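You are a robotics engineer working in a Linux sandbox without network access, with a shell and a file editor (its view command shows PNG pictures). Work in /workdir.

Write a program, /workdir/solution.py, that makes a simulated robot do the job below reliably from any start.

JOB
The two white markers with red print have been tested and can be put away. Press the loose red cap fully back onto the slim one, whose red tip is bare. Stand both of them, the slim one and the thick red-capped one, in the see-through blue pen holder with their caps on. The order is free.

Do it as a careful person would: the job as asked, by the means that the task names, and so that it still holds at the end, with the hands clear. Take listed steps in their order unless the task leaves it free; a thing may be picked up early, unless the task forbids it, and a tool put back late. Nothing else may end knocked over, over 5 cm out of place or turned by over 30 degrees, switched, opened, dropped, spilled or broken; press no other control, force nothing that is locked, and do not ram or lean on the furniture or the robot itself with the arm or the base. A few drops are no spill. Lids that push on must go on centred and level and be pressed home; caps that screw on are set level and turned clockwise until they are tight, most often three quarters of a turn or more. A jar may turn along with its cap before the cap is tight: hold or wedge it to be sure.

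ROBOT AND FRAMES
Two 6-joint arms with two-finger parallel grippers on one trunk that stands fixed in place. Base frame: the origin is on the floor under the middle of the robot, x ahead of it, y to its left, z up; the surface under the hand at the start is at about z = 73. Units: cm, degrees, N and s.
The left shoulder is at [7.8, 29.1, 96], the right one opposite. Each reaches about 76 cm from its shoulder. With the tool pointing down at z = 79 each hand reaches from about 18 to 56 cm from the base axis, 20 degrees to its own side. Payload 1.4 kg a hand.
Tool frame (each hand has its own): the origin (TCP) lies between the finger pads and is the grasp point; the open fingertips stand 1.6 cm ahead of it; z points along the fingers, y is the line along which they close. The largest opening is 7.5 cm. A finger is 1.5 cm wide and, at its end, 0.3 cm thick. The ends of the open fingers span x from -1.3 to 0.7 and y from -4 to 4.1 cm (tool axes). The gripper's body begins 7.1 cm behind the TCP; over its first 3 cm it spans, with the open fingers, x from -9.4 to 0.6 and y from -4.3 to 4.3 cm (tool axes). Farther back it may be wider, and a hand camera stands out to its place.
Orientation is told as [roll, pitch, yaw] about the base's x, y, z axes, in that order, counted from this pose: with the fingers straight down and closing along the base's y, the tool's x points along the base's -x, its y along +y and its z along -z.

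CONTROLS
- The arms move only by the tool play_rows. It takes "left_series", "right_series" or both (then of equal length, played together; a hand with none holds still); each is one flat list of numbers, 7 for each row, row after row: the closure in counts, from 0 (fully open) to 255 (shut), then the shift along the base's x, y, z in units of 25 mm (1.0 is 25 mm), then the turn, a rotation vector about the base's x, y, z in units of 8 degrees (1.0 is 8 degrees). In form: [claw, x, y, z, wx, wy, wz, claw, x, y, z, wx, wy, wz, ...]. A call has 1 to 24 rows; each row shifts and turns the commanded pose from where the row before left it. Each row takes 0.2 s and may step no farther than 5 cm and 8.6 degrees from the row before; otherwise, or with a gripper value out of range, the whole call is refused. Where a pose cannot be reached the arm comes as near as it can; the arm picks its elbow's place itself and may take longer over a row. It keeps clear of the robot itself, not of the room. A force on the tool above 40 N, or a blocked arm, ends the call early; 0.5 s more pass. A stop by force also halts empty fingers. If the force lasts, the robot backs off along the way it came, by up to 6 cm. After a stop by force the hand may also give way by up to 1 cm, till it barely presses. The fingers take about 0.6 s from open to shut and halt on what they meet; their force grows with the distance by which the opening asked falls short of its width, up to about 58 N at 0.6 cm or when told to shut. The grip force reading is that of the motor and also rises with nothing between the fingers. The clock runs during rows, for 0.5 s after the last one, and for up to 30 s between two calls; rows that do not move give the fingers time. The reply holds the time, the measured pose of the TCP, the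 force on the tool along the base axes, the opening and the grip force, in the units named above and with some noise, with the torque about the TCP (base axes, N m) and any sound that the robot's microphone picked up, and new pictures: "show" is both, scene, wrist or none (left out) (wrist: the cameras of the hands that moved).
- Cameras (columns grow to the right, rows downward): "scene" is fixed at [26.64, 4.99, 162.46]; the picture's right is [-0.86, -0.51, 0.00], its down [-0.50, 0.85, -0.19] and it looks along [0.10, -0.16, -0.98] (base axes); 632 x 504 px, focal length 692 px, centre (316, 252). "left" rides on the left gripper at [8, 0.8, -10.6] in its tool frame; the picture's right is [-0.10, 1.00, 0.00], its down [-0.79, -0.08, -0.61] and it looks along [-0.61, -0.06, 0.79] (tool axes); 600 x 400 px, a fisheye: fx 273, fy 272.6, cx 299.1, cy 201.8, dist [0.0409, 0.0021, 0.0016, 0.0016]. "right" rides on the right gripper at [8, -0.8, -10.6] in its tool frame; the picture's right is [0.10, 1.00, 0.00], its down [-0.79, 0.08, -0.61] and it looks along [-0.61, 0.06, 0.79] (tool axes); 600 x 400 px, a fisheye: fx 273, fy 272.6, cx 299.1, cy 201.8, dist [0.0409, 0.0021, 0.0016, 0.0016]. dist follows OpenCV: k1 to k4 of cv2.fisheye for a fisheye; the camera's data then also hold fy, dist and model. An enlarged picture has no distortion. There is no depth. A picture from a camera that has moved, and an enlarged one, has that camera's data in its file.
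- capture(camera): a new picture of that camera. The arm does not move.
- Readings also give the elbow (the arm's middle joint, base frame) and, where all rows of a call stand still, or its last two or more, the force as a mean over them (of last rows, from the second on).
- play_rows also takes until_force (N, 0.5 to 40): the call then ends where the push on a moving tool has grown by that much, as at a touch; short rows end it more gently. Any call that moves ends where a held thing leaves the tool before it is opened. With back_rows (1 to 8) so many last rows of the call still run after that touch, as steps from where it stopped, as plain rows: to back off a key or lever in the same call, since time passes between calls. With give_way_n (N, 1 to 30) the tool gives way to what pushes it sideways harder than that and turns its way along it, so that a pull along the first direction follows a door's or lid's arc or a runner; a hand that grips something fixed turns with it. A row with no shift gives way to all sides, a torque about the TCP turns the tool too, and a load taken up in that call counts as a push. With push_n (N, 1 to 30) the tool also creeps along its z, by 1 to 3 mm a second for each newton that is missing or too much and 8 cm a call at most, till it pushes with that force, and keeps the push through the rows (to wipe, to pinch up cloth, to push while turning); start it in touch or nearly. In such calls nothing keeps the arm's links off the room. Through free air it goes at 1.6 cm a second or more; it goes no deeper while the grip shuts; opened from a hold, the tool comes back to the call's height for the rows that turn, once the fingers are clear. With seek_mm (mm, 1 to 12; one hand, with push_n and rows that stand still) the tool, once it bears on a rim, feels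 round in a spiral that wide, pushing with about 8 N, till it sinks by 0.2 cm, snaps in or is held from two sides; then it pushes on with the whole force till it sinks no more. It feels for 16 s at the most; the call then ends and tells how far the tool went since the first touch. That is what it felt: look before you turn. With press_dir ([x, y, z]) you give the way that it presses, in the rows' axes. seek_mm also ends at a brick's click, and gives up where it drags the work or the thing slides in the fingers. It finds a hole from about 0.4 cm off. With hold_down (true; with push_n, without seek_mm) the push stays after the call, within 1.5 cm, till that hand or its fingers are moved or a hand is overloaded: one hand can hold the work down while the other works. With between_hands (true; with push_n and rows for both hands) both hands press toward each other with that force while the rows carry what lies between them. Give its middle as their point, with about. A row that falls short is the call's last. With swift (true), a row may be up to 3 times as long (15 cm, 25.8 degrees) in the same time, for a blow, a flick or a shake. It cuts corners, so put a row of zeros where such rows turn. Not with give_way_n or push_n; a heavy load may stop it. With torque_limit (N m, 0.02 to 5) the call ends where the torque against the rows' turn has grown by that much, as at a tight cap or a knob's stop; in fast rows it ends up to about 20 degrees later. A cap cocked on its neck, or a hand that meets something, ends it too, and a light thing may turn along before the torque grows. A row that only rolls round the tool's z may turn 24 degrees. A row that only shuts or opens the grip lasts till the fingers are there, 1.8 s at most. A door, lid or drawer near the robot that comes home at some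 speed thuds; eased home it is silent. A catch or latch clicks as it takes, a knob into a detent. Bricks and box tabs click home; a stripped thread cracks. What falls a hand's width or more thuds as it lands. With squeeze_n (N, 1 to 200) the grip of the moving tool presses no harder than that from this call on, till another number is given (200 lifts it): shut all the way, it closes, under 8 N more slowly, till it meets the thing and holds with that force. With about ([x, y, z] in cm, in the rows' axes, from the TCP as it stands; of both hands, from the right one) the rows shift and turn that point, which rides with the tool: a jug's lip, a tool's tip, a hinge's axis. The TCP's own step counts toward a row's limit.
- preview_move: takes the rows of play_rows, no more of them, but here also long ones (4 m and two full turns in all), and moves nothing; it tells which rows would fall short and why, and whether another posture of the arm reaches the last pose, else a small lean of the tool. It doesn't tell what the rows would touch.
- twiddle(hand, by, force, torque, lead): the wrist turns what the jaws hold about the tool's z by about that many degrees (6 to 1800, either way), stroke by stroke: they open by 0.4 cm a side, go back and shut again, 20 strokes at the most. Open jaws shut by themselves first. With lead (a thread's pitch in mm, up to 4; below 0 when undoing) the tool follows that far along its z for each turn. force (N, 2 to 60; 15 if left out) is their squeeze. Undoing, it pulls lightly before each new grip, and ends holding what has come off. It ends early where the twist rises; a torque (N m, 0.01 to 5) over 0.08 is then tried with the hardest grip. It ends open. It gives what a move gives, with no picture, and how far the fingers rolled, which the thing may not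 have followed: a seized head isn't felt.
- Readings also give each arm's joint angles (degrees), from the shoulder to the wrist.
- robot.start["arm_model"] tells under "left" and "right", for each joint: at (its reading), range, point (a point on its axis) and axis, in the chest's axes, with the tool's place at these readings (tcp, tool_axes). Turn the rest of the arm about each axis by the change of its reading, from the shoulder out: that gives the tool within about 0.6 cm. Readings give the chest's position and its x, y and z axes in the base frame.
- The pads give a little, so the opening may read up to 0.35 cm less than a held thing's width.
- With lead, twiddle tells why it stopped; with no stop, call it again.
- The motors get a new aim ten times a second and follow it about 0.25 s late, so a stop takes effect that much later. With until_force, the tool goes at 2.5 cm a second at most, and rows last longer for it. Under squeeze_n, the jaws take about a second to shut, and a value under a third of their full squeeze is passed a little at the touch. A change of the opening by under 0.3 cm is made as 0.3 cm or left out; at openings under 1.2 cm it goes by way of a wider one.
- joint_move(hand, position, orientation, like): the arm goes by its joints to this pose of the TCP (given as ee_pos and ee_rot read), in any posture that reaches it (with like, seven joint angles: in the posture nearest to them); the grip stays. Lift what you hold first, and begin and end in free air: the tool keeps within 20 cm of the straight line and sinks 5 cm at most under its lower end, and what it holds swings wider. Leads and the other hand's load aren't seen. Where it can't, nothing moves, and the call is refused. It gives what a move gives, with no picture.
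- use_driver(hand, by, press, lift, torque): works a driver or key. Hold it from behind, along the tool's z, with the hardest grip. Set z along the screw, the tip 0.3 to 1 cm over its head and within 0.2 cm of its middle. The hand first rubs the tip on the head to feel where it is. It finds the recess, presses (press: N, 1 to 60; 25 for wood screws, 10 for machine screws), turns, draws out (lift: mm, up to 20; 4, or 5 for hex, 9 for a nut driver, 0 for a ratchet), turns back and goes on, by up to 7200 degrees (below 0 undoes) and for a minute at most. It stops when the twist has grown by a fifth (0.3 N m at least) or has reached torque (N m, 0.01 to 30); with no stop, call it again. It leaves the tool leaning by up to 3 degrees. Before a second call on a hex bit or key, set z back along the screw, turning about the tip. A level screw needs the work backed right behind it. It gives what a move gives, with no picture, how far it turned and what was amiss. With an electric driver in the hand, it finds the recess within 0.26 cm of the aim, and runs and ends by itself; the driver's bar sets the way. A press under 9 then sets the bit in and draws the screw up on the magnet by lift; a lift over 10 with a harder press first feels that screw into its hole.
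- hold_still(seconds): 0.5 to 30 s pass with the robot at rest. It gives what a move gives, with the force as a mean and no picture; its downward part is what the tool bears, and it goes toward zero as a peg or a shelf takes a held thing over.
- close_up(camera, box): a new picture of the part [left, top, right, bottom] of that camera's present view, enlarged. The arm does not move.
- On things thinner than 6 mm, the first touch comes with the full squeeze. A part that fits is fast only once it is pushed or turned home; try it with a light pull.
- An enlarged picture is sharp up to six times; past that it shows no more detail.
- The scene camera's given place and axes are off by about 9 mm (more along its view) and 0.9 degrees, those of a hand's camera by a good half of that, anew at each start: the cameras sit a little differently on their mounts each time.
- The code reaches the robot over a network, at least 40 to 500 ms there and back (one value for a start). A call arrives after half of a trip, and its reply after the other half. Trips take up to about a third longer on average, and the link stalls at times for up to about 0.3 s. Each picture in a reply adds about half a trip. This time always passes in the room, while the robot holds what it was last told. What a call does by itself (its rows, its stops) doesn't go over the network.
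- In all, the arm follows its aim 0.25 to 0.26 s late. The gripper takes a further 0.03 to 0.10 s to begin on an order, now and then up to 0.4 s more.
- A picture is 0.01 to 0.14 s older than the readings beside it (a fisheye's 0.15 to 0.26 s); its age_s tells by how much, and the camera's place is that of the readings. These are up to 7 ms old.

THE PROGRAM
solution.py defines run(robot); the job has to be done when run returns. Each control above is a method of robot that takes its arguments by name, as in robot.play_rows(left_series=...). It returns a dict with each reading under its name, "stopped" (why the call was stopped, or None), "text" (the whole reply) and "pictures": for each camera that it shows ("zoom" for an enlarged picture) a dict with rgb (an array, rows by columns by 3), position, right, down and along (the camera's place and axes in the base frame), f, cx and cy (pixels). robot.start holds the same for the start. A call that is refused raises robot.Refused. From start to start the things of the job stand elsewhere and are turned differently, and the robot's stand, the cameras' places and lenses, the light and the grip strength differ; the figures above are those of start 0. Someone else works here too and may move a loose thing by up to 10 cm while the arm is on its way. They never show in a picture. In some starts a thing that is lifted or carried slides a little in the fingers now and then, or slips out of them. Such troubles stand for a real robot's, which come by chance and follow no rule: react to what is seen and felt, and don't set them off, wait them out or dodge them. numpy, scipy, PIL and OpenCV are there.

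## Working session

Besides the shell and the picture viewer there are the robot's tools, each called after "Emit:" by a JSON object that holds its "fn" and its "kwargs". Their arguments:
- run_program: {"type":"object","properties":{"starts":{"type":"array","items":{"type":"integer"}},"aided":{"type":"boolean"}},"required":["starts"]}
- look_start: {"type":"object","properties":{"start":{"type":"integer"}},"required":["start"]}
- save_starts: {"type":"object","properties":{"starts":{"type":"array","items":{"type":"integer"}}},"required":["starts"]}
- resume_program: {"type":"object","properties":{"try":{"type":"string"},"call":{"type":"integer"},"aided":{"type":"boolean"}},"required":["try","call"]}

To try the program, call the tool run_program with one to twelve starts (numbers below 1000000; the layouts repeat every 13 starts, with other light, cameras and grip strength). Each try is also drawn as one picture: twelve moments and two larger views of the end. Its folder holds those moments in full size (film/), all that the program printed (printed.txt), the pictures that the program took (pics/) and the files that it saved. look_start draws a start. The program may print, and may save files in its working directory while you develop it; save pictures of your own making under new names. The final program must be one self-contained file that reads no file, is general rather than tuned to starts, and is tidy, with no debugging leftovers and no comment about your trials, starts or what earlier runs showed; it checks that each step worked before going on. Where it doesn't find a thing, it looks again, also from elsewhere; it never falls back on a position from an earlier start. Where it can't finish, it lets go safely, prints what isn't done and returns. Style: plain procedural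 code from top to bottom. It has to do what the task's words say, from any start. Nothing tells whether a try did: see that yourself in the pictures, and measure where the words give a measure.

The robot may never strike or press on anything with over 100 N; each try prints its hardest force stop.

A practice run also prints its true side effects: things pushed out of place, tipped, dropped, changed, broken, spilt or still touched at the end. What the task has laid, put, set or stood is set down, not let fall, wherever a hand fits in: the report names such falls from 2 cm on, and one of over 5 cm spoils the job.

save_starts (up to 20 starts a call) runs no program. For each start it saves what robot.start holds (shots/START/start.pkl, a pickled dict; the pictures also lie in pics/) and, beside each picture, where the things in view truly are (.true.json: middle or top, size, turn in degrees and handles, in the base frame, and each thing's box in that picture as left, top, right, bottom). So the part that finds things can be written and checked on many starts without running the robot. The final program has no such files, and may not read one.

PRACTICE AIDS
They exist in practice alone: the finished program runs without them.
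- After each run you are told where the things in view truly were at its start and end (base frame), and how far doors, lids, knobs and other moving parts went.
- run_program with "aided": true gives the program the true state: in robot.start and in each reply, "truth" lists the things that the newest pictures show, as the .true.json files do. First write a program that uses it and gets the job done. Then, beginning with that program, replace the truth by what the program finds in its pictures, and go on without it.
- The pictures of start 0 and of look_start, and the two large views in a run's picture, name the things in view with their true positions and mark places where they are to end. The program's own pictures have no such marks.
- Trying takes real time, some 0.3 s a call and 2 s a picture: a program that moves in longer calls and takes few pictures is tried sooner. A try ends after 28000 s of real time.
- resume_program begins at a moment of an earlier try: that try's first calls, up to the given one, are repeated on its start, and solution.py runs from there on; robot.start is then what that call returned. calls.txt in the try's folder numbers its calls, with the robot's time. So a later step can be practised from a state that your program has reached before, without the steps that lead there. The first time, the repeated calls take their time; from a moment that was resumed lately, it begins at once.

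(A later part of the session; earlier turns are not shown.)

```bash
cd /workdir && cat src/c_motion.py src/d_look.py
```

```text
# ---------------------------------------------------------------- the arms

PAD = np.array([-0.3, 0.0, 1.0])  # tool frame: where the fingertips hold a round thing
OPENING = 4.0  # of the fingers, to take a thing or let it go


def link_angles(arm, pose):
    """The six angles of the arm's links for a pose of the tool; NaN out of reach."""
    p, R = pose
    wrist = p + R @ arm["wrist"] - arm["base"]
    bearing = np.arctan2(wrist[1], wrist[0])
    out = np.array([np.cos(bearing), np.sin(bearing), 0.0])
    z = R[:, 2]
    pitch = np.arctan2(z @ out, z[2]) % (2 * np.pi)
    upper, fore, last = arm["links"]
    r, h = wrist @ out - arm["shoulder"] - last * np.sin(pitch), wrist[2] - last * np.cos(pitch)
    d = np.hypot(r, h)
    if not abs(upper - fore) < d < upper + fore:
        return np.full(6, np.nan)
    shoulder = np.arctan2(r, h) - np.arccos((upper ** 2 + d ** 2 - fore ** 2) / (2 * upper * d))
    elbow = np.pi - np.arccos((upper ** 2 + fore ** 2 - d ** 2) / (2 * upper * fore))
    unrolled = out * np.cos(pitch) - UP * np.sin(pitch)
    swing = np.arcsin(np.clip(z[1] * out[0] - z[0] * out[1], -1, 1))
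    roll = np.arctan2(-unrolled @ R[:, 1], unrolled @ R[:, 0])
    return np.degrees([bearing, shoulder, elbow, pitch - shoulder - elbow, swing, roll])


def make_arm(start, hand):
    model = start["arm_model"][hand]
    chest, origin = np.array(start["chest axes"]).T, np.array(start["chest position"])
    points = np.array(model["point"])[JOINTS] @ chest.T + origin
    axes = unit(np.array(model["axis"])[JOINTS] @ chest.T)
    pose = chest @ model["tcp"] + origin, Rotation.from_matrix(chest @ np.array(model["tool_axes"]).T).as_matrix()
    wrist, z = points[5] + axes[5] * ((points[4] - points[5]) @ axes[5]), pose[1][:, 2]
    arm = {"at": np.array(model["at"])[JOINTS], "range": np.array(model["range"])[JOINTS], "points": points,
           "axes": axes, "pose": pose, "wrist": pose[1].T @ (wrist - pose[0]),
           "base": np.r_[points[0, :2], points[1, 2]], "shoulder": np.linalg.norm((points[1] - points[0])[:2]),
           "links": np.linalg.norm(np.diff([points[1], points[2], points[3], wrist], axis=0), axis=1),
           "sign": np.sign([axes[0, 2], 1, 1, 1, axes[4] @ np.cross(z, axes[1]), axes[5] @ z])}
    arm["zero"] = arm["at"] - arm["sign"] * link_angles(arm, pose)
    return arm


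def joints_for(hand, pose):
    arm = state["arm"][hand]
    return arm["zero"] + arm["sign"] * link_angles(arm, pose)


def chain(hand, joints):
    """The tool's pose at these joint angles, and each joint's place and axis."""
    arm = state["arm"][hand]
    turns = Rotation.from_rotvec(arm["axes"] * np.radians(joints - arm["at"])[:, None]).as_matrix()
    R, t, points, axes = np.eye(3), np.zeros(3), [], []
    for point, axis, Q in zip(arm["points"], arm["axes"], turns):
        points.append(R @ point + t)
        axes.append(R @ axis)
        R, t = R @ Q, t + R @ (point - Q @ point)
    return (R @ arm["pose"][0] + t, R @ arm["pose"][1]), np.array(points), np.array(axes)


def joint_margin(hand, pose):
    """Degrees to the nearest joint limit or to a stretched elbow."""
    joints, limits = joints_for(hand, pose), state["arm"][hand]["range"]
    margins = np.minimum(joints - limits[:, 0], limits[:, 1] - joints) - [0, 0, 24, 0, 0, 0]
    return -99.0 if np.isnan(margins).any() else float(margins.min())


def hand_pose(hand):
    reply = state["reply"]
    R = Rotation.from_euler("xyz", reply[hand + "_ee_rot"], degrees=True).as_matrix() @ DOWN
    return np.array(reply[hand + "_ee_pos"], float), R


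def joint_lag(hand):
    """By how much each joint's aim leads the joint."""
    return joints_for(hand, state["aim"][hand]) - joints_for(hand, hand_pose(hand))


def nudged(hand, pose, degrees):
    """The pose with each joint turned on by so much."""
    joints = joints_for(hand, pose)
    if np.isnan(joints).any():
        return pose
    (p0, R0), (p, R) = chain(hand, joints)[0], chain(hand, joints + degrees)[0]
    return pose[0] + p - p0, R @ R0.T @ pose[1]


def finger_gap(hand):
    return float(state["reply"][hand + "_finger_gap"])


def in_hand(hand):
    """The held thing in the base frame."""
    return to_base(state["held"][hand], hand_pose(hand))


def raised(pose, height):
    return pose[0] + UP * height, pose[1]


def other_hand(hand):
    return HANDS[1 - HANDS.index(hand)]


# ---------------------------------------------------------------- keeping clear

def hand_spheres(gap, held=None):
    """The hand as spheres (x, y, z, radius) in the tool frame; the first two are the fingertips."""
    finger = [(-0.3, 1.0, 0.3), (0.0, -0.5, 0.5), (-1.2, -0.5, 0.5), (-0.1, -2.3, 0.75), (-2.6, -2.3, 0.6),
              (-0.4, -4.2, 1.05), (-2.6, -4.2, 1.0), (-4.8, -4.2, 0.9)] + [(x, -6.1, 1.3) for x in (-0.6, -3.1, -5.6, -8.1)]
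    spheres = [(x, side * (gap / 2 + r), z, r) for x, z, r in finger for side in (-1, 1)]
    spheres += [(x, y, -8.4, 1.5) for x in (-0.8, -3.2, -5.6, -8.0) for y in (-2.9, 0, 2.9)]
    spheres += [(-4.4, 0, -12, 3.5), (-4.4, 0, -16.6, 5), (-4.4, 0, -23, 6), (2, 0, -12.5, 1.3), (5, 0, -12, 1.3), (8.6, 0, -11.4, 2.4)]
    if held:
        spheres += [(*along(held, s), RADIUS[held["name"]]) for s in np.linspace(0.5, LENGTH[held["name"]] - 0.5, 7)]
    return np.array(spheres)


def placed_spheres(spheres, pose):
    return pose[0] + spheres[:, :3] @ pose[1].T, spheres[:, 3]


def arm_spheres(hand, pose, spheres):
    """The hand's spheres placed at a pose, with more for the forearm and the wrist."""
    points, radii = placed_spheres(spheres, pose)
    places = chain(hand, np.nan_to_num(joints_for(hand, pose)))[1]
    return np.r_[points, np.linspace(places[2], places[3], 5), places[4:5]], np.r_[radii, 7.5, 7.5, 7.5, 6.5, 5.5, 6.0]


def outside(out, over):
    """The distance to a block for points so far out from its side and over its top."""
    return np.where((out > 0) & (over > 0), np.hypot(out, over), np.maximum(out, over))


def clearance(points, radii, ignore=None):
    """The least distance from these spheres to the robot's plate, the wall, the holder and the job's things."""
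    distances = [outside(points[:, 0] - PLATE_EDGE, points[:, 2] - PLATE_TOP), points[:, 1] - RIGHT_LIMIT]
    if state["holder"]:
        top = state["holder"]["top"]
        distances.append(outside(np.linalg.norm((points - top)[:, :2], axis=1) - HOLDER_RADIUS, points[:, 2] - RIM))
        for offset in state["stored"].values():
            distances.append(segment_distance(points, top + offset, top + offset + 1.7 * UP) - 2.0)
    for name, thing in state["things"].items():
        if name != ignore:
            distances.append(segment_distance(points, *ends(thing)) - RADIUS[name])
    return float(np.min(np.array(distances) - radii))


def distance_between(first, second):
    """The least distance between two sets of placed spheres."""
    return float(np.min(np.linalg.norm(first[0][:, None] - second[0], axis=2) - first[1][:, None] - second[1]))


# ---------------------------------------------------------------- moving

def play(hand, poses, rest=0, **options):
    """Take the aim through these poses, a row for each. False if the arm stopped short or lost what it held."""
    rows, (p0, R0) = [], state["aim"][hand]
    for p, R in poses:
        rows.append([state["claw"][hand], *((p - p0) / 2.5), *(turn_vector(R @ R0.T) / 8)])
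        p0, R0 = p, R
    rows += [[state["claw"][hand], 0, 0, 0, 0, 0, 0]] * rest
    for i in range(0, len(rows), 24):
        series = [float(v) for row in rows[i:i + 24] for v in row]
        reply = state["reply"] = state["robot"].play_rows(**{hand + "_series": series}, **options)
        state["snapped"] |= "snap" in reply["text"]
        state["aim"][hand] = poses[min(i + 24, len(poses)) - 1] if poses else (p0, R0)
        debug_reply(hand, reply)
        dropped = [side for side in HANDS if state["held"][side] and finger_gap(side) < 0.6]
        for side in dropped:
            state["held"][side] = None
            debug("DROPPED", side)
        if reply["stopped"] or "out of reach" in reply["text"]:
            state["aim"][hand] = nudged(hand, hand_pose(hand), state["slack"][hand].mean(0))
            return False
        if dropped:
            return False
    return True


def line(start, end, step):
    """Poses along the straight line from start to end, at most step apart."""
    shift, swing = end[0] - start[0], turn_vector(end[1] @ start[1].T)
    n = int(max(np.linalg.norm(shift) / step, np.linalg.norm(swing) / 6)) + 1
    return [(start[0] + shift * i / n, Rotation.from_rotvec(np.radians(swing) * i / n).as_matrix() @ start[1])
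            for i in range(1, n + 1)]


def relax(hand):
    """Stop pressing on what the hand touches."""
    return play(hand, line(state["aim"][hand], nudged(hand, hand_pose(hand), state["slack"][hand].mean(0)), 1.0))


def steer(hand, pose, step=1.0):
    """Move the hand straight to the pose.

    Friction holds a joint until its aim leads it by the slack, which differs between the two ways of turning.
    The slack is taken up first, and measured anew from how the joints followed."""
    start, lag, (low, high) = hand_pose(hand), joint_lag(hand), state["slack"][hand]
    before = joints_for(hand, start)
    way = joints_for(hand, pose) - before
    if np.isnan(way + lag).any():
        return False
    lead = np.where(way > 0.05, high, np.where(way < -0.05, low, np.clip(lag, low, high)))
    aims = line(state["aim"][hand], nudged(hand, start, lead), 3.0) if np.abs(lead - lag).max() > 0.3 else []
    if not play(hand, aims + [nudged(hand, stop, lead) for stop in line(start, pose, step)]):
        return False
    moved, lag = joints_for(hand, hand_pose(hand)) - before, joint_lag(hand)
    state["slack"][hand] = np.array([np.fmin(np.where(moved < -0.1, lag, low), lag), np.fmax(np.where(moved > 0.1, lag, high), lag)])
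    debug_steer(hand, pose, start)
    return True


def settle(hand, pose, tolerance=0.15, tries=3):
    """Steer the hand till it is at the pose. False if something is in the way."""
    for _ in range(tries):
        p, R = hand_pose(hand)
        if np.linalg.norm(pose[0] - p) < tolerance and np.linalg.norm(turn_vector(pose[1] @ R.T)) < 8 * tolerance:
            break
        if not steer(hand, pose) or np.linalg.norm(state["aim"][hand][0] - hand_pose(hand)[0]) > 3.0:
            return False
    return True


def rise(hand, height, step=1.5):
    return steer(hand, raised(hand_pose(hand), height), step)


def lower(hand, pose, beyond, axis=UP, step=0.4):
    """Go down the axis to the pose and at most `beyond` farther, till something bears the hand.

    Returns how far above the pose the hand came to rest; None if the arm was stopped."""
    height, held_up, free_slack = (hand_pose(hand)[0] - pose[0]) @ axis, 0.0, state["slack"][hand]
    while height > 0.15 - beyond and held_up < 1.1 * step:
        if not steer(hand, (pose[0] + max(height - step, -beyond) * axis, pose[1])):
            return None
        before, height = height, (hand_pose(hand)[0] - pose[0]) @ axis
        held_up = max(0.0, held_up + 0.7 * min(step, before + beyond) - max(0.0, before - height))
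        if held_up == 0:
            free_slack = state["slack"][hand]
    state["slack"][hand] = free_slack
    return float(height)


def set_opening(hand, gap):
    """The fingers go to this opening with the hand's next move."""
    state["claw"][hand] = 255 * max(0.0, 1 - gap / 7.5)


def grip(hand, gap, squeeze=200):
    """Open the fingers to gap, or shut them with 0."""
    set_opening(hand, gap)
    play(hand, [], 2, squeeze_n=squeeze)


def joint_path(hand, poses):
    """Row-sized steps from pose to pose, even in the joints; None if one is out of reach."""
    path = []
    for a, b in zip(poses, poses[1:]):
        qa, qb = joints_for(hand, a), joints_for(hand, b)
        if np.isnan(qa + qb).any():
            return None
        if np.abs(qb - qa).max() < 0.01:
            continue
        n = int(max(np.abs(qb - qa).max() / 9, np.linalg.norm(b[0] - a[0]) / 3.5)) + 1
        while True:
            leg = [chain(hand, qa + (qb - qa) * i / n)[0] for i in range(1, n)] + [b]
            if all(np.linalg.norm(d[0] - c[0]) < 3.8 and np.trace(d[1] @ c[1].T) > 1 + 2 * np.cos(np.radians(8.4))
                   for c, d in zip([a] + leg, leg)):
                break
            n += 1 + n // 10
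        path += leg
    return path


def lifted(hand, pose, spheres, floor):
    """The pose raised till all of the hand is above floor, drawn toward the shoulder if reach needs it."""
    points, radii = placed_spheres(spheres, pose)
    p, R = raised(pose, max(0.0, floor - np.min(points[:, 2] - radii)))
    inward = unit(across(state["arm"][hand]["base"] - p, UP))
    options = [(p + inward * d, R) for d in (0, 2, 4, 7, 10, 14, -3, -6)]
    return next((o for o in options if joint_margin(hand, o) > 0), pose)


def parking_pose(hand):
    side = 1 if hand == "left" else -1
    place = [31.0, side * 24.0, 88.0] if state["held"][hand] else [25.0, side * 30.0, 95.0]
    return np.array(place), turn([0, 1, 0], -10) @ DOWN


def travel(hand, goal):
    """Go to a pose over the things on the desk, by the shortest of a few ways that keeps clear."""
    if joint_margin(hand, goal) < 0:
        return False
    start, other = state["aim"][hand], other_hand(hand)
    spheres = hand_spheres(max(finger_gap(hand), 7.5 * (1 - state["claw"][hand] / 255)), state["held"][hand])
    neighbour = arm_spheres(other, hand_pose(other), hand_spheres(finger_gap(other), state["held"][other]))

    def room(pose):
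        points, radii = placed_spheres(spheres, pose)
        return np.array([clearance(points, radii), distance_between(arm_spheres(hand, pose, spheres), neighbour),
                         np.min(points[:, 2] - radii) - DESK - 6])

    wanted = np.minimum(3.0, np.minimum(room(start), room(goal)) - 0.3)
    best, best_room = None, -np.inf
    for floor, detour in [(9, 0), (13, 0), (18, 0), (24, 0), (18, 1)]:
        stops = [start, lifted(hand, start, spheres, DESK + floor)] + [raised(parking_pose(hand), 6)] * detour
        path = joint_path(hand, stops + [lifted(hand, goal, spheres, DESK + floor), goal])
        if path is not None:
            spare = min(np.min(room(pose) - wanted) for pose in [start] + path)
            if spare > best_room:
                best, best_room = path, spare
            if spare >= 0:
                break
    debug("travel", hand, goal[0], "rows", best and len(best), "spare", best_room)
    if best_room < -1.5 or not play(hand, best):
        return False
    if len(best) > 1:
        last_way = joints_for(hand, best[-1]) - joints_for(hand, best[-2])
        width = np.clip(np.diff(state["slack"][hand], axis=0)[0], 0.5 * SLACK, 2 * SLACK)
        state["slack"][hand] = np.nan_to_num(joint_lag(hand) + width * (np.array([[0], [1]]) - ramp(last_way, -0.5, 0.5)))
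    return True


def park(hand):
    if not state["held"][hand]:
        set_opening(hand, max(OPENING, finger_gap(hand)))
    if np.linalg.norm(state["aim"][hand][0] - parking_pose(hand)[0]) > 1 and not travel(hand, parking_pose(hand)):
        rise(hand, 5)
        travel(hand, parking_pose(hand))


# ---------------------------------------------------------------- looking

def look(camera):
    reply = state["robot"].capture(camera=camera)
    debug_count(reply)
    return make_view(reply["pictures"][camera])


def camera_view(camera, pose=None):
    """A camera's data as it stands now, or with its hand at that pose."""
    view = state["cameras"][camera]
    if camera not in HANDS:
        return view
    (p, R), (offset, axes) = pose or hand_pose(camera), state["lens"][camera]
    right, down, ahead = axes @ R.T
    return dict(view, position=p + R @ offset, right=right, down=down, along=ahead)


def look_closely(camera, points, margin):
    """An enlarged view of these points, with margin (cm) all round; the plain view if they fill it."""
    view, points = camera_view(camera), np.array(points)
    pixels, size = project(view, points), np.array(view["rgb"].shape[1::-1])
    pad = margin / pixel_size(view, points.mean(0))
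    low, high = np.maximum(pixels.min(0) - pad, 0), np.minimum(pixels.max(0) + pad, size)
    if np.min(high - low) < 12 or np.max(high - low) > 330:
        return look(camera)
    reply = state["robot"].close_up(camera=camera, box=[int(v) for v in (*low, *high)])
    debug_count(reply)
    return make_view(reply["pictures"]["zoom"])


def viewing_pose(hand, target, bearing, slope, distance):
    """The pose from which the hand's camera sees the target along that bearing, looking down at that slope."""
    def sight(degrees):
        return heading(bearing) * np.cos(np.radians(degrees)) - UP * np.sin(np.radians(degrees))

    offset, axes = state["lens"][hand]
    ahead, right = sight(slope - 20), heading(bearing + 90)
    R = Rotation.from_matrix(np.array([right, np.cross(ahead, right), ahead]).T @ axes).as_matrix()
    return target - distance * sight(slope) - R @ offset, R


def on_desk(thing, view):
    """The thing slid along the line of sight to where it rests on the desk."""
    name, ray = thing["name"], middle(thing) - view["position"]
    height, axis = (LENGTH[name] / 2, UP) if stands(thing) else (RADIUS[name], unit(across(thing["axis"], UP)))
    centre = view["position"] + ray * (DESK + height - view["position"][2]) / ray[2]
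    return make_thing(name, centre - axis * LENGTH[name] / 2, axis, thing["score"])


def is_taken(view, guess):
    """Is the guess's red part just the sight of another thing that is known?"""
    pixel = project(view, along(guess, LENGTH[guess["name"]] - (0.4 if guess["name"] == "bare" else 2.1)))
    known = [ends(thing) for thing in state["things"].values()]
    known += [ends(in_hand(hand)) for hand in HANDS if state["held"][hand]]
    reaches = [1.3] * len(known)
    if state["stored"] and state["holder"]:
        known.append([state["holder"]["top"] - 8 * UP, state["holder"]["top"] + 2 * UP])
        reaches.append(HOLDER_RADIUS)
    return any(segment_distance(pixel, *project(view, line)) * pixel_size(view, line[1]) < reach
               for line, reach in zip(known, reaches))


def find_thing(camera, view, name):
    """The thing as it lies or stands on the desk; None if this camera does not show it."""
    guesses = rough_guesses(view, name, False) + (rough_guesses(view, name, True) if name == "cap" else [])
    guesses = sorted((g for g in guesses if g["score"] > 0.2 and not is_taken(view, g)), key=lambda g: -g["score"])
    fits = []
    for guess in guesses[:4]:
        if fits and max(fit["score"] for fit in fits) > SURE:
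            break
        close = look_closely(camera, ends(guess), 2.5)
        fit = fit_thing(close, guess, [0.6, 0.5, 0.8], [2 if stands(guess) else 6, 2], [0.4, 0.2, 0.1])
        fits.append(on_desk(mouth_first(close, fit) if name == "cap" and not stands(fit) else fit, close))
        debug("   find", camera, "rough", guess["score"], show(fits[-1]))
    return max((fit for fit in fits if fit["score"] > SEEN), key=lambda fit: fit["score"], default=None)


def find_holder(camera, view):
    for spot in blue_spots(view):
        close = look_closely(camera, [spot], 9)
        holder = fit_holder(close, spot, 4, 3 if camera in HANDS else 0.7)
        debug("   holder", holder)
        if holder["score"] > SEEN:
            ray = holder["top"] - close["position"]
            return dict(holder, top=holder["top"] + ray * (RIM - holder["top"][2]) / ray[2])
    return None


def lookouts():
    """Poses from which the hands' cameras see the working part of the desk."""
    return [(hand, viewing_pose(hand, np.array([x, y, DESK]), bearing, 60, 32))
            for hand, x, y, bearing in [("right", 46, -12, 20), ("left", 46, 8, -25), ("right", 56, -8, 25), ("left", 54, 18, -10)]]


def survey(names, wanted):
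    """Look for the holder and these things with the scene camera; if a wanted one is missing, with the hands' too."""
    for hand in HANDS:
        park(hand)
    state["things"], state["holder"] = {}, None
    for camera, pose in [("scene", None)] + lookouts():
        if pose and not travel(camera, pose):
            continue
        view = look(camera)
        state["holder"] = state["holder"] or find_holder(camera, view)
        for name in names:
            thing = state["things"].get(name) or find_thing(camera, view, name)
            if thing:
                state["things"][name] = thing
        if pose:
            park(camera)
        else:
            state["free"] = free_desk(view, state["things"].values())
        if state["holder"] and all(name in state["things"] for name in wanted):
            return


def check_grip(hand, sideways=0.07):
    """Measure how the held thing sits in the fingers. False if it is not there."""
    if not state["held"][hand]:
        return False
    pose = hand_pose(hand)
    guess = to_base(state["held"][hand], pose)
    view = look_closely(hand, ends(guess), 2)
    span = (0, 3) if guess["name"] == "cap" else None  # its closed end is in the fingers' shadow
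    fit = fit_thing(view, guess, [0.6, sideways, 0.25], [6 * sideways, 3], [0.4, 0.2, 0.1, 0.05], pose[1][:, 1], span)
    debug("   grip", hand, state["held"][hand], "->", to_tool(fit, pose), "gap", finger_gap(hand))
    if fit["score"] > AS_EXPECTED:
        state["held"][hand] = to_tool(fit, pose)
    return fit["score"] > AS_EXPECTED


def offset_by_sights(sights, doubt):
    """How one upright thing is offset from another and how it leans from it, out of two views.

    Each sight (line of sight, offset, lean) counts only across its line. doubt draws the lean toward none."""
    rows, offsets, leans = [], [], []
    for ray, offset, lean in sights:
        _, upward, sideways = frame(unit(ray), UP).T
        rows += [sideways, 0.3 * upward]
        offsets += [row @ offset for row in rows[-2:]]
        leans.append(sideways @ lean)
    offset = np.linalg.lstsq(np.array(rows), np.array(offsets), rcond=None)[0]
    lean = np.linalg.lstsq(np.r_[rows[::2], doubt * np.eye(3)], np.r_[leans, 0, 0, 0], rcond=None)[0]
    debug("   offset", offset, "resid", np.array(rows) @ offset - offsets, "tilts", np.degrees(leans), "lean", np.degrees(lean))
    return offset, lean
```

```bash
cd /workdir && cat src/e_plan.py src/g_run.py
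```

```text
# ---------------------------------------------------------------- choosing grips and places

def grip_at(name, s, slope):
    """A thing in the tool frame, pinched at s, its axis turned by slope from the tool's x toward the wrist."""
    axis = np.array([np.cos(np.radians(slope)), 0.0, -np.sin(np.radians(slope))])
    return make_thing(name, PAD - s * axis, axis)


def placing_pose(held, foot, axis, side):
    """The tool's pose that puts the held thing there, with the fingers closing along side."""
    R = frame(axis, side) @ frame(held["axis"], [0, 1, 0]).T
    return foot - R @ held["foot"], R


def closing_sides(held, thing):
    """Directions in which the fingers may close on a thing on the desk, each with a cost."""
    if stands(thing):
        return [(0.0, side) for side in heading(np.arange(0, 360, 10.0))]
    level = np.cross(thing["axis"], UP) * np.sign(held["axis"][0])
    return [(abs(roll) / 25, turn(thing["axis"], roll) @ level) for roll in (0, -10, 10)]


def free_room(points):
    """The least distance from these points to where the desk is not bare."""
    cells = np.clip((2 * np.array(points)[:, :2] + [0, 100]).astype(int), 0, np.array(state["free"].shape) - 1)
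    return float(state["free"][cells[:, 0], cells[:, 1]].min())


def risk(hand, pose, rise, spheres, ignore=None):
    """How cramped the hand is at the pose, and its joints up to `rise` over it; infinite where it cannot be."""
    joints = joint_margin(hand, pose)
    if joints < 2:
        return np.inf
    points, radii = placed_spheres(spheres, pose)
    margins = np.array([(min(joints, joint_margin(hand, raised(pose, rise))) - 2) / 5,
                        (clearance(points, radii, ignore) - 0.2) / 0.8,
                        (np.min((points[:, 2] - radii)[6:]) - DESK - 0.2) / 0.8])
    return float(np.exp(-margins).sum()) if margins.min() > 0 else np.inf


def cheapest(options):
    """The option whose first item, its cost, is least; None if none is feasible. After failures the choice varies."""
    return min((option for option in options if option[0] < np.inf), default=None,
               key=lambda option: option[0] + 0.5 * state["failures"] * state["dice"].random())


def best_grasp(thing, grips):
    """Of the grips (cost, hand, thing in the tool frame), the easiest here: cost, hand, grip and closing side."""
    spheres, options = hand_spheres(OPENING), []
    for later, hand, held in grips:
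        for extra, side in closing_sides(held, thing):
            pose = placing_pose(held, thing["foot"], thing["axis"], side)
            cost = later + extra + risk(hand, pose, 7, spheres, thing["name"])
            if cost < np.inf:
                options.append((cost + 0.5 * np.exp(-free_room(placed_spheres(spheres[:2], pose)[0])), hand, held, side))
    return cheapest(options)


def best_place(hand, grips):
    """Where to put the held thing down so that it can be taken with one of the grips: cost and tool pose."""
    held, spheres, options = state["held"][hand], hand_spheres(OPENING), []
    name, standing = held["name"], abs(held["axis"][2]) > 0.85
    for centre in level_grid(np.arange(29, 47, 4.0), np.arange(-18, 19, 4.0), DESK).reshape(-1, 3):
        for axis in [UP] if standing else heading(np.arange(0, 360, 30.0)):
            thing = make_thing(name, centre if standing else centre + RADIUS[name] * UP - axis * LENGTH[name] / 2, axis)
            points = np.linspace(*ends(thing), 6)
            room = min(free_room(points) + 1, clearance(points, np.zeros(6)))
            for extra, side in closing_sides(held, thing)[::3] * (room > 1):
                pose = placing_pose(held, thing["foot"], axis, side)
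                cost = risk(hand, pose, 5, spheres) + 2 * np.exp(1 - room / 1.5)
                options.append((cost + np.linalg.norm(pose[0] - hand_pose(hand)[0]) / 200, pose, thing))
    ranked = []
    for cost, pose, thing in sorted((o for o in options if o[0] < np.inf), key=lambda option: option[0])[:120]:
        again = best_grasp(thing, grips)
        ranked.append((cost + (again[0] if again else 5 + angle(thing["axis"], [0, -1, 0]) / 30), pose))
    return cheapest(ranked)


def compartments(holder):
    """Offsets from the holder's axis to the middle of each of its empty compartments."""
    offsets = 2.46 * heading(holder["spin"] + (SPOKES + np.r_[SPOKES[1:], 360]) / 2)
    return [o for o in offsets if all(np.linalg.norm(o - used) > 1.8 for used in state["stored"].values())]


def best_insertion(hand, held):
    """How to stand the held marker in the holder: cost, the compartment's offset and the closing side."""
    spheres, options = hand_spheres(OPENING - 1), []
    inward = heading(-65.0 if hand == "left" else 65.0)  # fingers that point this way leave room for the other hand to watch
    for offset in compartments(state["holder"]):
        foot = state["holder"]["top"] + offset - (RIM - HOLDER_FLOOR) * UP
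        for side in heading(np.arange(0, 360, 10.0)):
            pose = placing_pose(held, foot, UP, side)
            cost = risk(hand, pose, 17, spheres)
            if cost < np.inf:
                cost += 0.5 * risk(hand, (pose[0] - 5 * pose[1][:, 2], pose[1]), 4, spheres)
                cost += 0.6 * (1 - pose[1][:, 2] @ inward) + 0.03 * (2.46 - offset @ pose[1][:, 2]) * (not state["stored"])
                options.append((cost, offset, side))
    return cheapest(options)


def storing_grips(name):
    """Grips by the cap's end that let a hand stand the marker in the holder."""
    grips = [(hand, grip_at(name, 12.2, slope)) for hand in HANDS for slope in (156, 164, 172)]
    plans = [best_insertion(hand, held) for hand, held in grips]
    return [(plan[0], *grip) for plan, grip in zip(plans, grips) if plan]


def best_lookouts(hand, working_pose):
    """Two poses, well apart, from which the hand's camera watches the other hand work over the holder, with their cost."""
    worker, spheres, choices = other_hand(hand), hand_spheres(7.5), []
    busy = [arm_spheres(worker, raised(working_pose, -drop), hand_spheres(OPENING, state["held"][worker])) for drop in (0, 13)]
    ahead = unit(across(working_pose[1][:, 2], UP))
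    for bearing in np.arange(-110, 111, 10.0):
        options = []
        for slope in (30, 38, 46, 54):
            for distance in (26, 30, 34, 40):
                pose = viewing_pose(hand, state["holder"]["top"], bearing, slope, distance)
                cost = risk(hand, pose, 0, spheres)
                if cost < np.inf:
                    room = min(distance_between(arm_spheres(hand, pose, spheres), arm) for arm in busy)
                    cost += np.exp((3 - room) / 1.5) + (heading(bearing) @ ahead) ** 4 + distance / 30 + abs(slope - 42) / 40
                    options.append((cost if room > 3 else np.inf, bearing, pose))
        choices += filter(None, [cheapest(options)])
    return cheapest([(a[0] + b[0] + 0.6 / np.sin(np.radians(a[1] - b[1])) ** 2, a[2], b[2])
                     for a in choices for b in choices if 20 <= a[1] - b[1] <= 120])


def best_capping():
    """Where the right hand stands the marker and how the left brings the cap: cost, spot and both closing sides."""
    marker, cap = state["held"]["right"], state["held"]["left"]
    spheres, options = hand_spheres(1.2), []
    cap_sides = np.arange(-55, -29, 5.0) if abs(cap["axis"][2]) > 0.85 else np.arange(135, 180, 5.0)
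    for spot in level_grid(np.arange(27, 40, 2.0), np.arange(-8, 11, 2.0), DESK).reshape(-1, 3):
        for marker_side in heading(np.arange(18, 31, 4.0)):
            below = placing_pose(marker, spot, UP, marker_side)
            cost = risk("right", below, 4, spheres) + np.exp(1.5 - free_room([spot]))
            cost += 0.5 * np.exp(-free_room([below[0] + below[1] @ [-9.4, 0, -7.1]]) / 2)
            for cap_side in heading(cap_sides) if cost < np.inf else []:
                above = placing_pose(cap, spot + SHOULDER * UP, UP, cap_side)
                hands = distance_between(placed_spheres(spheres, below), placed_spheres(spheres, above))
                arms = distance_between(arm_spheres("right", below, spheres[:0]), arm_spheres("left", above, spheres[:0]))
                cramped = 2 * np.exp(-hands) + np.exp((3 - arms) / 1.5)
                options.append((cost + risk("left", above, 8, spheres) + cramped, spot, marker_side, cap_side))
    return cheapest(options)


# ---------------------------------------------------------------- the job

def begin(robot):
    start = robot.start
    state.clear()
    state.update(robot=robot, reply=start, cameras=start["pictures"], things={}, holder=None, free=None,
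                 stored={}, capped=False, snapped=False, failures=0, dice=np.random.default_rng(0),
                 arm={}, aim={}, slack={}, claw={}, lens={}, held=dict.fromkeys(HANDS))
    for hand in HANDS:
        picture = start["pictures"][hand]
        p, R = state["aim"][hand] = hand_pose(hand)
        state["arm"][hand] = make_arm(start, hand)
        state["slack"][hand] = np.array([-SLACK, SLACK]) / 2
        state["claw"][hand] = 0
        state["lens"][hand] = R.T @ (picture["position"] - p), camera_axes(picture) @ R


def attempt(tries, step, *arguments):
    """Try a step till it works, so many times at most."""
    for failures in range(tries):
        state["failures"] = failures
        try:
            if step(*arguments):
                return True
        except state["robot"].Refused as refusal:
            print("A call was refused:", refusal)
        debug("FAILED", step.__name__, arguments)
    return False


def empty_hands():
    """Put down what the hands still hold: on a free part of the desk, else right below."""
    for hand in HANDS:
        if state["held"][hand] and not attempt(3, put_down, hand, []):
            lowest = min(end[2] for end in ends(in_hand(hand)))
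            set_down(hand, raised(hand_pose(hand), DESK + 0.5 - lowest))
        park(hand)
    return True


def run(robot):
    begin(robot)
    for _ in range(ROUNDS):
        if "thick" not in state["stored"]:
            attempt(TRIES, store_marker, "thick")
            attempt(2, empty_hands)
        if not state["capped"] and not attempt(TRIES, cap_marker):
            attempt(2, empty_hands)
        if state["capped"] and "slim" not in state["stored"]:
            attempt(TRIES, store_marker, "slim")
            attempt(2, empty_hands)
        attempt(1, look_for_strays, list(state["stored"]))
        if len(state["stored"]) == 2:
            break
    debug_truth("red ink", "slim permanent marker cap", "pen holder")
    if not state["capped"]:
        print("Not done: the cap is not on the slim marker.")
    for name in ("thick", "slim"):
        if name not in state["stored"]:
            print(f"Not done: the {name} marker does not stand in the holder.")
```

```bash
cd /workdir && cat src/f_job.py; cat dev/log.sh dev/x2.py dev/res.py
```

```text
# ---------------------------------------------------------------- taking and putting down

def pick(hand, held, side):
    """Take a thing off the desk with that grip, guided by the hand's camera."""
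    name = held["name"]
    thing = state["things"][name]
    set_opening(hand, OPENING)
    if not travel(hand, raised(placing_pose(held, thing["foot"], thing["axis"], side), 7)):
        return False
    for spread, bands in [(1.3, [0.9, 0.5, 0.25, 0.12]), (0.4, [0.4, 0.2, 0.1, 0.06])]:
        view = look_closely(hand, ends(thing), 2.5 + 2 * spread)
        thing = fit_thing(view, thing, [spread, spread, 0.6] if not stands(thing) else [0.6, spread, spread],
                          [3, 3] if stands(thing) else [2 + 2 * spread, 2], bands)
        debug("   pick", show(thing), "at", hand_pose(hand)[0])
        if thing["score"] < SEEN:
            return False
        pose = placing_pose(held, thing["foot"], thing["axis"], side)
        if not steer(hand, raised(pose, 3 if spread > 1 else 1.5), 1.5):
            return False
    if not settle(hand, raised(pose, 1.5), 0.25, 2):
        return False
    if stands(thing):
        arrived = steer(hand, pose) and settle(hand, pose, 0.2, 2)
        grip(hand, 0 if arrived else OPENING, 20)
    else:
        height = lower(hand, pose, 1.3)
        debug("   touch", height)
        arrived = height is not None and height < 1.4 and relax(hand)
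    if arrived:
        grip(hand, 0)
    debug("   gap", finger_gap(hand))
    if not arrived or abs(finger_gap(hand) - 2 * RADIUS[name] + 0.1) > 0.35:
        grip(hand, OPENING)
        rise(hand, 5)
        return False
    del state["things"][name]
    state["held"][hand] = held
    rise(hand, 4.5)
    if state["held"][hand] and not check_grip(hand, 0.25):
        set_down(hand, pose)
    return state["held"][hand] is not None


def set_down(hand, pose):
    """From just above the pose, lower the held thing till the desk bears it, let go and rise."""
    steer(hand, raised(pose, 1.8))
    height = lower(hand, pose, 1.5)
    debug("   set down", height)
    relax(hand)
    state["held"][hand] = None
    grip(hand, OPENING)
    rise(hand, 5)


def put_down(hand, grips):
    """Put the held thing on a free part of the desk, if possible where one of the grips can take it."""
    place = best_place(hand, grips)
    debug("put down", place and place[0])
    if place and travel(hand, raised(place[1], 4)):
        set_down(hand, place[1])
    return not state["held"][hand]


def take(name, grips):
    """Take the thing with one of the grips. Where none can reach it, lay it better for the next attempt."""
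    thing = state["things"][name]
    grasp = best_grasp(thing, grips)
    debug("take", name, grasp)
    if grasp:
        return pick(*grasp[1:])
    holds = [(2.6, 100), (2.6, 112)] if stands(thing) else [(LENGTH[name] * part, slope) for part in (0.35, 0.5, 0.65)
                                                           for slope in (-15, 0, 20, 160, 180, 195)]
    grasp = best_grasp(thing, [(0.0, hand, grip_at(name, *hold)) for hand in HANDS if not state["held"][hand] for hold in holds])
    debug("stage", name, grasp)
    if grasp and pick(*grasp[1:]):
        put_down(grasp[1], grips)
    return False


def holding(name):
    """The hand that holds the thing, if any."""
    return next((hand for hand in HANDS if state["held"][hand] and state["held"][hand]["name"] == name), None)


def find_again(wanted, others=()):
    """Survey the desk for all that should lie on it, then for others. True if the holder and the wanted things are known."""
    names = [name for name in ("thick", "slim") if name not in state["stored"] and (name == "thick" or state["capped"])]
    names += [] if state["capped"] else ["bare", "cap"]
    survey([name for name in (*names, *others) if not holding(name)], [name for name in wanted if not holding(name)])
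    debug("SURVEY", state["holder"] and state["holder"]["top"], [show(t) for t in state["things"].values()])
    debug_truth("red ink", "slim permanent marker cap", "pen holder")
    return state["holder"] is not None and all(name in state["things"] or holding(name) for name in wanted)


# ---------------------------------------------------------------- the cap onto the slim marker

def take_marker_and_cap():
    """The cap into the left hand and the bare marker into the right."""
    if not find_again(["bare", "cap"]):
        return False
    if not holding("cap"):
        holds = [(2.6, 112), (2.6, 118)] if stands(state["things"]["cap"]) else [(3.0, 20), (3.0, 28)]
        if not take("cap", [(0.3 * i, "left", grip_at("cap", *hold)) for i, hold in enumerate(holds)]):
            return False
        park("left")
    if not holding("bare"):
        take("bare", [(0.0, "right", grip_at("bare", 7.5, 20))])
    return holding("cap") == "left" and holding("bare") == "right"


def stand_marker(spot, side):
    """Stand the bare marker on its butt, still in the right hand, so that the desk takes the push."""
    if not (travel("right", raised(placing_pose(state["held"]["right"], spot, UP, side), 3)) and check_grip("right")):
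        return False
    pose = placing_pose(state["held"]["right"], spot, UP, side)
    height = lower("right", pose, 1.5) if steer("right", raised(pose, 1.5)) else None
    debug("stand", height)
    return height is not None and abs(height) < 1.3


def bring_cap(side):
    """Bring the cap roughly over the nib, by the left hand's camera. Returns the marker as that camera has it."""
    marker = in_hand("right")
    pose = placing_pose(state["held"]["left"], along(marker, NIB + 3), UP, side)
    beyond = unit(across(-pose[1][:, 0], UP))  # from here the cap does not hide the nib from the camera
    if not (travel("left", (pose[0] + 1.2 * beyond, pose[1])) and check_grip("left")):
        return None
    view = look_closely("left", [along(marker, 8), along(marker, NIB)], 5)
    normal = np.cross(UP, along(marker, NIB) - view["position"])
    marker = fit_thing(view, marker, [0.9, 1.6, 1.6], [4, 2], [0.25, 0.15, 0.08, 0.05], normal, (CLEAR, NIB))
    debug("   nib for left", show(marker), "for right", show(in_hand("right")))
    if marker["score"] < SEEN:
        return None
    pose = placing_pose(state["held"]["left"], along(marker, NIB + 2.2), UP, side)
    return marker if settle("left", pose, 0.3, 2) else None


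def sight_of_cap(camera, marker, cap, mouth, spread):
    """The marker as that hand's camera sees it, and the sight of the cap's mouth from the marker's axis at `mouth`.

    What the camera's own hand holds is well known; the other thing is searched within spread. None if one is not seen."""
    view = look_closely(camera, [along(marker, CLEAR), along(cap, 2.5)], 1 + 2 * spread)
    normal = np.cross(UP, along(marker, mouth) - view["position"])
    own, foreign = ([0.2, 0.15, 0.1], [1.5, 1]), ([spread] * 3, [4, 2])
    bands = [0.25, 0.15, 0.08, 0.04]
    marker_spread = ([0.05, spread / 2, 0.05], [0.2, 0.2]) if mouth < NIB else own if camera == "right" else foreign
    marker = fit_thing(view, marker, *marker_spread, bands, normal, (CLEAR, min(NIB, mouth - 0.6)))
    cap = fit_thing(view, cap, *(own if camera == "left" else foreign), bands, normal, (0, 1.9))
    debug("   sight", camera, show(marker), show(cap))
    if min(marker["score"], cap["score"]) < AS_EXPECTED:
        return None
    point = along(marker, mouth)
    return marker, ((point if camera == "left" else cap["foot"]) - view["position"], cap["foot"] - point, cap["axis"] - marker["axis"])


def thread_cap(marker_for_left):
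    """Lead the cap's mouth over the nib, down the cone and onto the neck, sighting it with both cameras at each halt.

    Returns the marker's axis as the left hand has to follow it; None if the cap does not get onto the neck."""
    halts, tolerances = (NIB + 1, NIB - 0.5, NECK + 0.3, NECK - 0.6), (0.25, 0.15, 0.09)
    marker, skew = in_hand("right"), np.zeros(3)  # skew: how far the cap drifts aside for each centimetre that it rises
    mouth, halt, risen = NIB + 2.2, 0, 0.0
    cap = dict(in_hand("left"), foot=along(marker, mouth))
    for i in range(20):
        right = sight_of_cap("right", marker, cap, mouth, 0.3 if i else 0.7)
        left = sight_of_cap("left", marker_for_left, in_hand("left"), mouth, 0.3)
        if not (right and left):
            return None
        marker, marker_for_left, axis = right[0], left[0], right[0]["axis"]
        offset, lean = offset_by_sights([right[1], left[1]], 0.1)
        skew += across(along(marker, mouth) + offset - cap["foot"], axis) * risen / (risen ** 2 + 1.5)
        cap = make_thing("cap", along(marker, mouth) + offset, axis)
        mouth, miss, way = mouth + offset @ axis, across(offset, axis), unit(axis - skew)
        debug("thread", "halt", halt, "mouth", mouth, "miss", miss, np.linalg.norm(miss), "lean", angle(axis + lean, axis), "way", way)
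        debug_truth("red ink slim permanent marker", "slim permanent marker cap")
        if mouth < NECK - 0.3:
            state["held"]["right"] = to_tool(marker, hand_pose("right"))
            return way
        (p, R), pivot, upright = hand_pose("left"), in_hand("left")["foot"], aligning(axis + lean, axis)
        stuck = halt and mouth > halts[halt] + 0.3 or halt == 3
        onward = not stuck and mouth < halts[halt] + 0.4 and np.linalg.norm(miss) < tolerances[halt] and angle(axis + lean, axis) < 4
        halt += 1 if onward else -1 if stuck else 0
        pose = pivot + upright @ (p - pivot) - miss + (halts[halt] - mouth) * way, upright @ R
        if not (lower("left", pose, 0, way) is not None if onward else settle("left", pose, 0.06, 3)):
            return None
        moved = in_hand("left")["foot"] - pivot
        risen = moved @ axis
        cap["foot"], mouth = cap["foot"] + moved + skew * risen, mouth + risen
    return None


def cap_on_marker():
    """Does the right hand's camera show the cap on the marker that this hand holds?"""
    marker = in_hand("right")
    guess = make_thing("cap", along(marker, SHOULDER + 0.3), marker["axis"])
    view = look_closely("right", [along(marker, 8), along(guess, CAP_LENGTH)], 1)
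    normal = np.cross(UP, guess["foot"] - view["position"])
    cap = fit_thing(view, guess, [0.5, 0.1, 0.1], [2, 1], [0.4, 0.2, 0.1, 0.05], normal)
    debug("   seat", show(cap), (cap["foot"] - marker["foot"]) @ marker["axis"])
    return cap["score"] > AS_EXPECTED


def press_cap(way):
    """Push the cap home along the marker's axis, harder each time. True once it is heard to snap."""
    state["snapped"] = False
    for force in (18, 24, 30):
        if holding("bare") and holding("cap") and not state["snapped"]:
            play("left", [], 4, push_n=force, seek_mm=3, press_dir=(-way).tolist())
            debug("   press", force, hand_pose("left")[0], "F", state["reply"]["left_ft_force"])
    return state["snapped"]


def cap_marker():
    """One attempt to press the cap onto the slim marker and lay that down."""
    plan = take_marker_and_cap() and best_capping()
    debug("capping", plan)
    if not plan:
        return False
    _, spot, marker_side, cap_side = plan
    if not stand_marker(spot, marker_side):
        return False
    debug_save("align", plan=plan)
    marker = bring_cap(cap_side)
    way = marker and thread_cap(marker)
    snapped = way is not None and press_cap(way)
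    if snapped:
        state["held"]["left"] = None
        grip("left", OPENING)
    rise("left", 5.5, 1.0)
    state["capped"] = bool(snapped and (not holding("bare") or cap_on_marker()))
    debug_truth("red ink slim permanent marker", "slim permanent marker cap")
    park("left")
    if state["capped"] and holding("bare"):
        state["held"]["right"]["name"] = "slim"
        put_down("right", storing_grips("slim"))
    return state["capped"]


# ---------------------------------------------------------------- a marker into the holder

def sight_of_holder(hand, offset):
    """The other hand's sight of the carried marker's butt from a compartment's mouth; None if it does not see both."""
    marker, known = in_hand(hand), state["holder"]
    view = look_closely(other_hand(hand), [known["top"], along(marker, 9)], 7)
    holder = fit_holder(view, known["top"], 5, 3, known["spin"])
    seen = fit_upright_marker(view, dict(marker, foot=marker["foot"] + 0.5 * (holder["top"] - known["top"])))
    debug("   watch", holder, show(seen), "own", show(marker))
    debug_truth("red ink", "pen holder")
    if holder["score"] < AS_EXPECTED or seen["score"] < SEEN or np.linalg.norm(seen["foot"] - holder["top"]) > 11:
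        return None
    upright = aligning(holder["axis"], UP)
    offset = turn(UP, holder["spin"] - known["spin"]) @ offset
    return upright @ (seen["foot"] - view["position"]), upright @ (seen["foot"] - holder["top"]) - offset, upright @ seen["axis"] - UP


def enter_holder(hand, offset, side, lookouts):
    """Bring the marker's butt through a compartment's mouth. Returns the tool's pose for the butt at the rim, or None."""
    for _ in range(3):
        sights = [travel(other_hand(hand), pose) and sight_of_holder(hand, offset) for pose in lookouts]
        if not all(sights) or not state["held"][hand]:
            return None
        lookouts = lookouts[::-1]
        miss, lean = offset_by_sights(sights, 0.4)
        butt = in_hand(hand)["foot"]
        if np.linalg.norm((butt - miss - state["holder"]["top"] - offset)[:2]) > 4:
            return None
        held = to_tool(make_thing(state["held"][hand]["name"], butt, UP + lean), hand_pose(hand))
        pose = placing_pose(held, butt - miss, UP, side)
        if not (steer(hand, raised(pose, max(miss[2], 1.5))) and settle(hand, raised(pose, 1.5), 0.25, 2)):
            return None
        sight = state["held"][hand] and sight_of_holder(hand, offset)
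        if not sight:
            return None
        expected = to_base(held, hand_pose(hand))["foot"] - to_base(held, pose)["foot"]
        surprise = across(sight[1] - expected, unit(sight[0]))
        debug("enter", "miss", miss, "surprise", surprise)
        if np.linalg.norm(surprise) < 0.9:
            pose = pose[0] - surprise, pose[1]
            height = lower(hand, pose, 1.8, UP, 0.5)
            debug("   rim", height)
            debug_truth("red ink", "pen holder")
            if height is None or height < -1.5:
                return height and pose
            rise(hand, 2)
    return None


def stand_in_holder(hand, bottom):
    """Lower the marker to the holder's floor, let go and draw back. False if it does not get down."""
    for height in (6.5, 4, 1.5):
        if not steer(hand, raised(bottom, height)) or hand_pose(hand)[0][2] > bottom[0][2] + height + 0.8:
            break
    height = lower(hand, bottom, 1.5)
    debug("   floor", height)
    debug_truth("red ink", "pen holder")
    if state["held"][hand] and hand_pose(hand)[0][2] > bottom[0][2] + 1.8:
        return False
    relax(hand)
    state["held"][hand] = None
    grip(hand, OPENING - 0.8)
    p, R = hand_pose(hand)
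    steer(hand, (p - 5 * R[:, 2] + UP, R))
    return True


def seen_in_holder(camera, name):
    """Does the camera show the marker's cap standing out of its compartment?"""
    top = state["holder"]["top"]
    guess = make_thing(name, top + state["stored"][name] - (RIM - HOLDER_FLOOR) * UP, UP)
    view = look_closely(camera, [top, top + 4 * UP], 7)
    normal = np.cross(UP, top - view["position"])
    fit = fit_thing(view, guess, [1.2, 1.8, 1.0], [8, 5], [0.9, 0.5, 0.25, 0.12], normal, (10.3, LENGTH[name]))
    debug("   in holder", camera, show(fit))
    return fit["score"] > SEEN


def store_marker(name):
    """One attempt to stand a capped marker in the holder."""
    if not find_again([name]):
        return False
    if not holding(name) and not take(name, storing_grips(name)):
        return False
    hand = holding(name)
    watcher = other_hand(hand)
    plan = best_insertion(hand, state["held"][hand])
    debug("insertion", hand, plan)
    if plan:
        _, offset, side = plan
        over = placing_pose(state["held"][hand], state["holder"]["top"] + offset + (6 if state["stored"] else 4) * UP, UP, side)
        plan = best_lookouts(watcher, over)
        debug("lookouts", plan and [plan[0], plan[1][0], plan[2][0]])
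    if not plan:
        put_down(hand, storing_grips(name))
        return False
    if not (travel(hand, over) and check_grip(hand)):
        return False
    debug_save("insert", plan=plan)
    set_opening(watcher, 7.5)
    at_rim = enter_holder(hand, offset, side, plan[1:])
    released = at_rim and stand_in_holder(hand, raised(at_rim, HOLDER_FLOOR - RIM))
    if released:
        state["stored"][name] = offset
    elif state["held"][hand]:
        rise(hand, max(0.0, over[0][2] - hand_pose(hand)[0][2]))
    confirmed = released and seen_in_holder(watcher, name)
    park(watcher)
    return confirmed or (released and name not in look_for_strays([name]))


def look_for_strays(names):
    """Which of these markers lie on the desk after all? They no longer count as stored."""
    find_again([], names)
    strays = [name for name in names if name in state["things"]]
    for name in strays:
        del state["stored"][name]
    return strays
#!/bin/bash
grep -v "steer\|KEYS\|find scene\|   holder {\| seam \| watch \|travel" runs/$1/printed.txt | sed 's/name: //g; s/, score: 1.0//g; s/axis: //g; s/foot: //g; s/[()]//g; s/  */ /g' | cut -c1-${2:-200}


def run(robot):
    begin(robot)
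    if not attempt(4, take_marker_and_cap):
        return
    for n in range(3):
        state["failures"] = n
        plan = best_capping()
        debug("capping", plan)
        if not (plan and stand_marker(*plan[1:3])):
            return
        debug_save("align", plan=plan)
        marker = bring_cap(plan[3])
        way = marker and thread_cap(marker)
        snapped = way is not None and press_cap(way)
        debug("RESULT", snapped)
        rise("left", 5.5, 1.0)
        if not (holding("cap") and holding("bare")):
            return
        park("left")
        park("right")


def restore(robot, path):
    import pickle
    state.clear()
    state.update(pickle.load(open("/workdir/runs/" + path, "rb")), robot=robot)
    state["reply"] = robot.hold_still(seconds=0.5)
```

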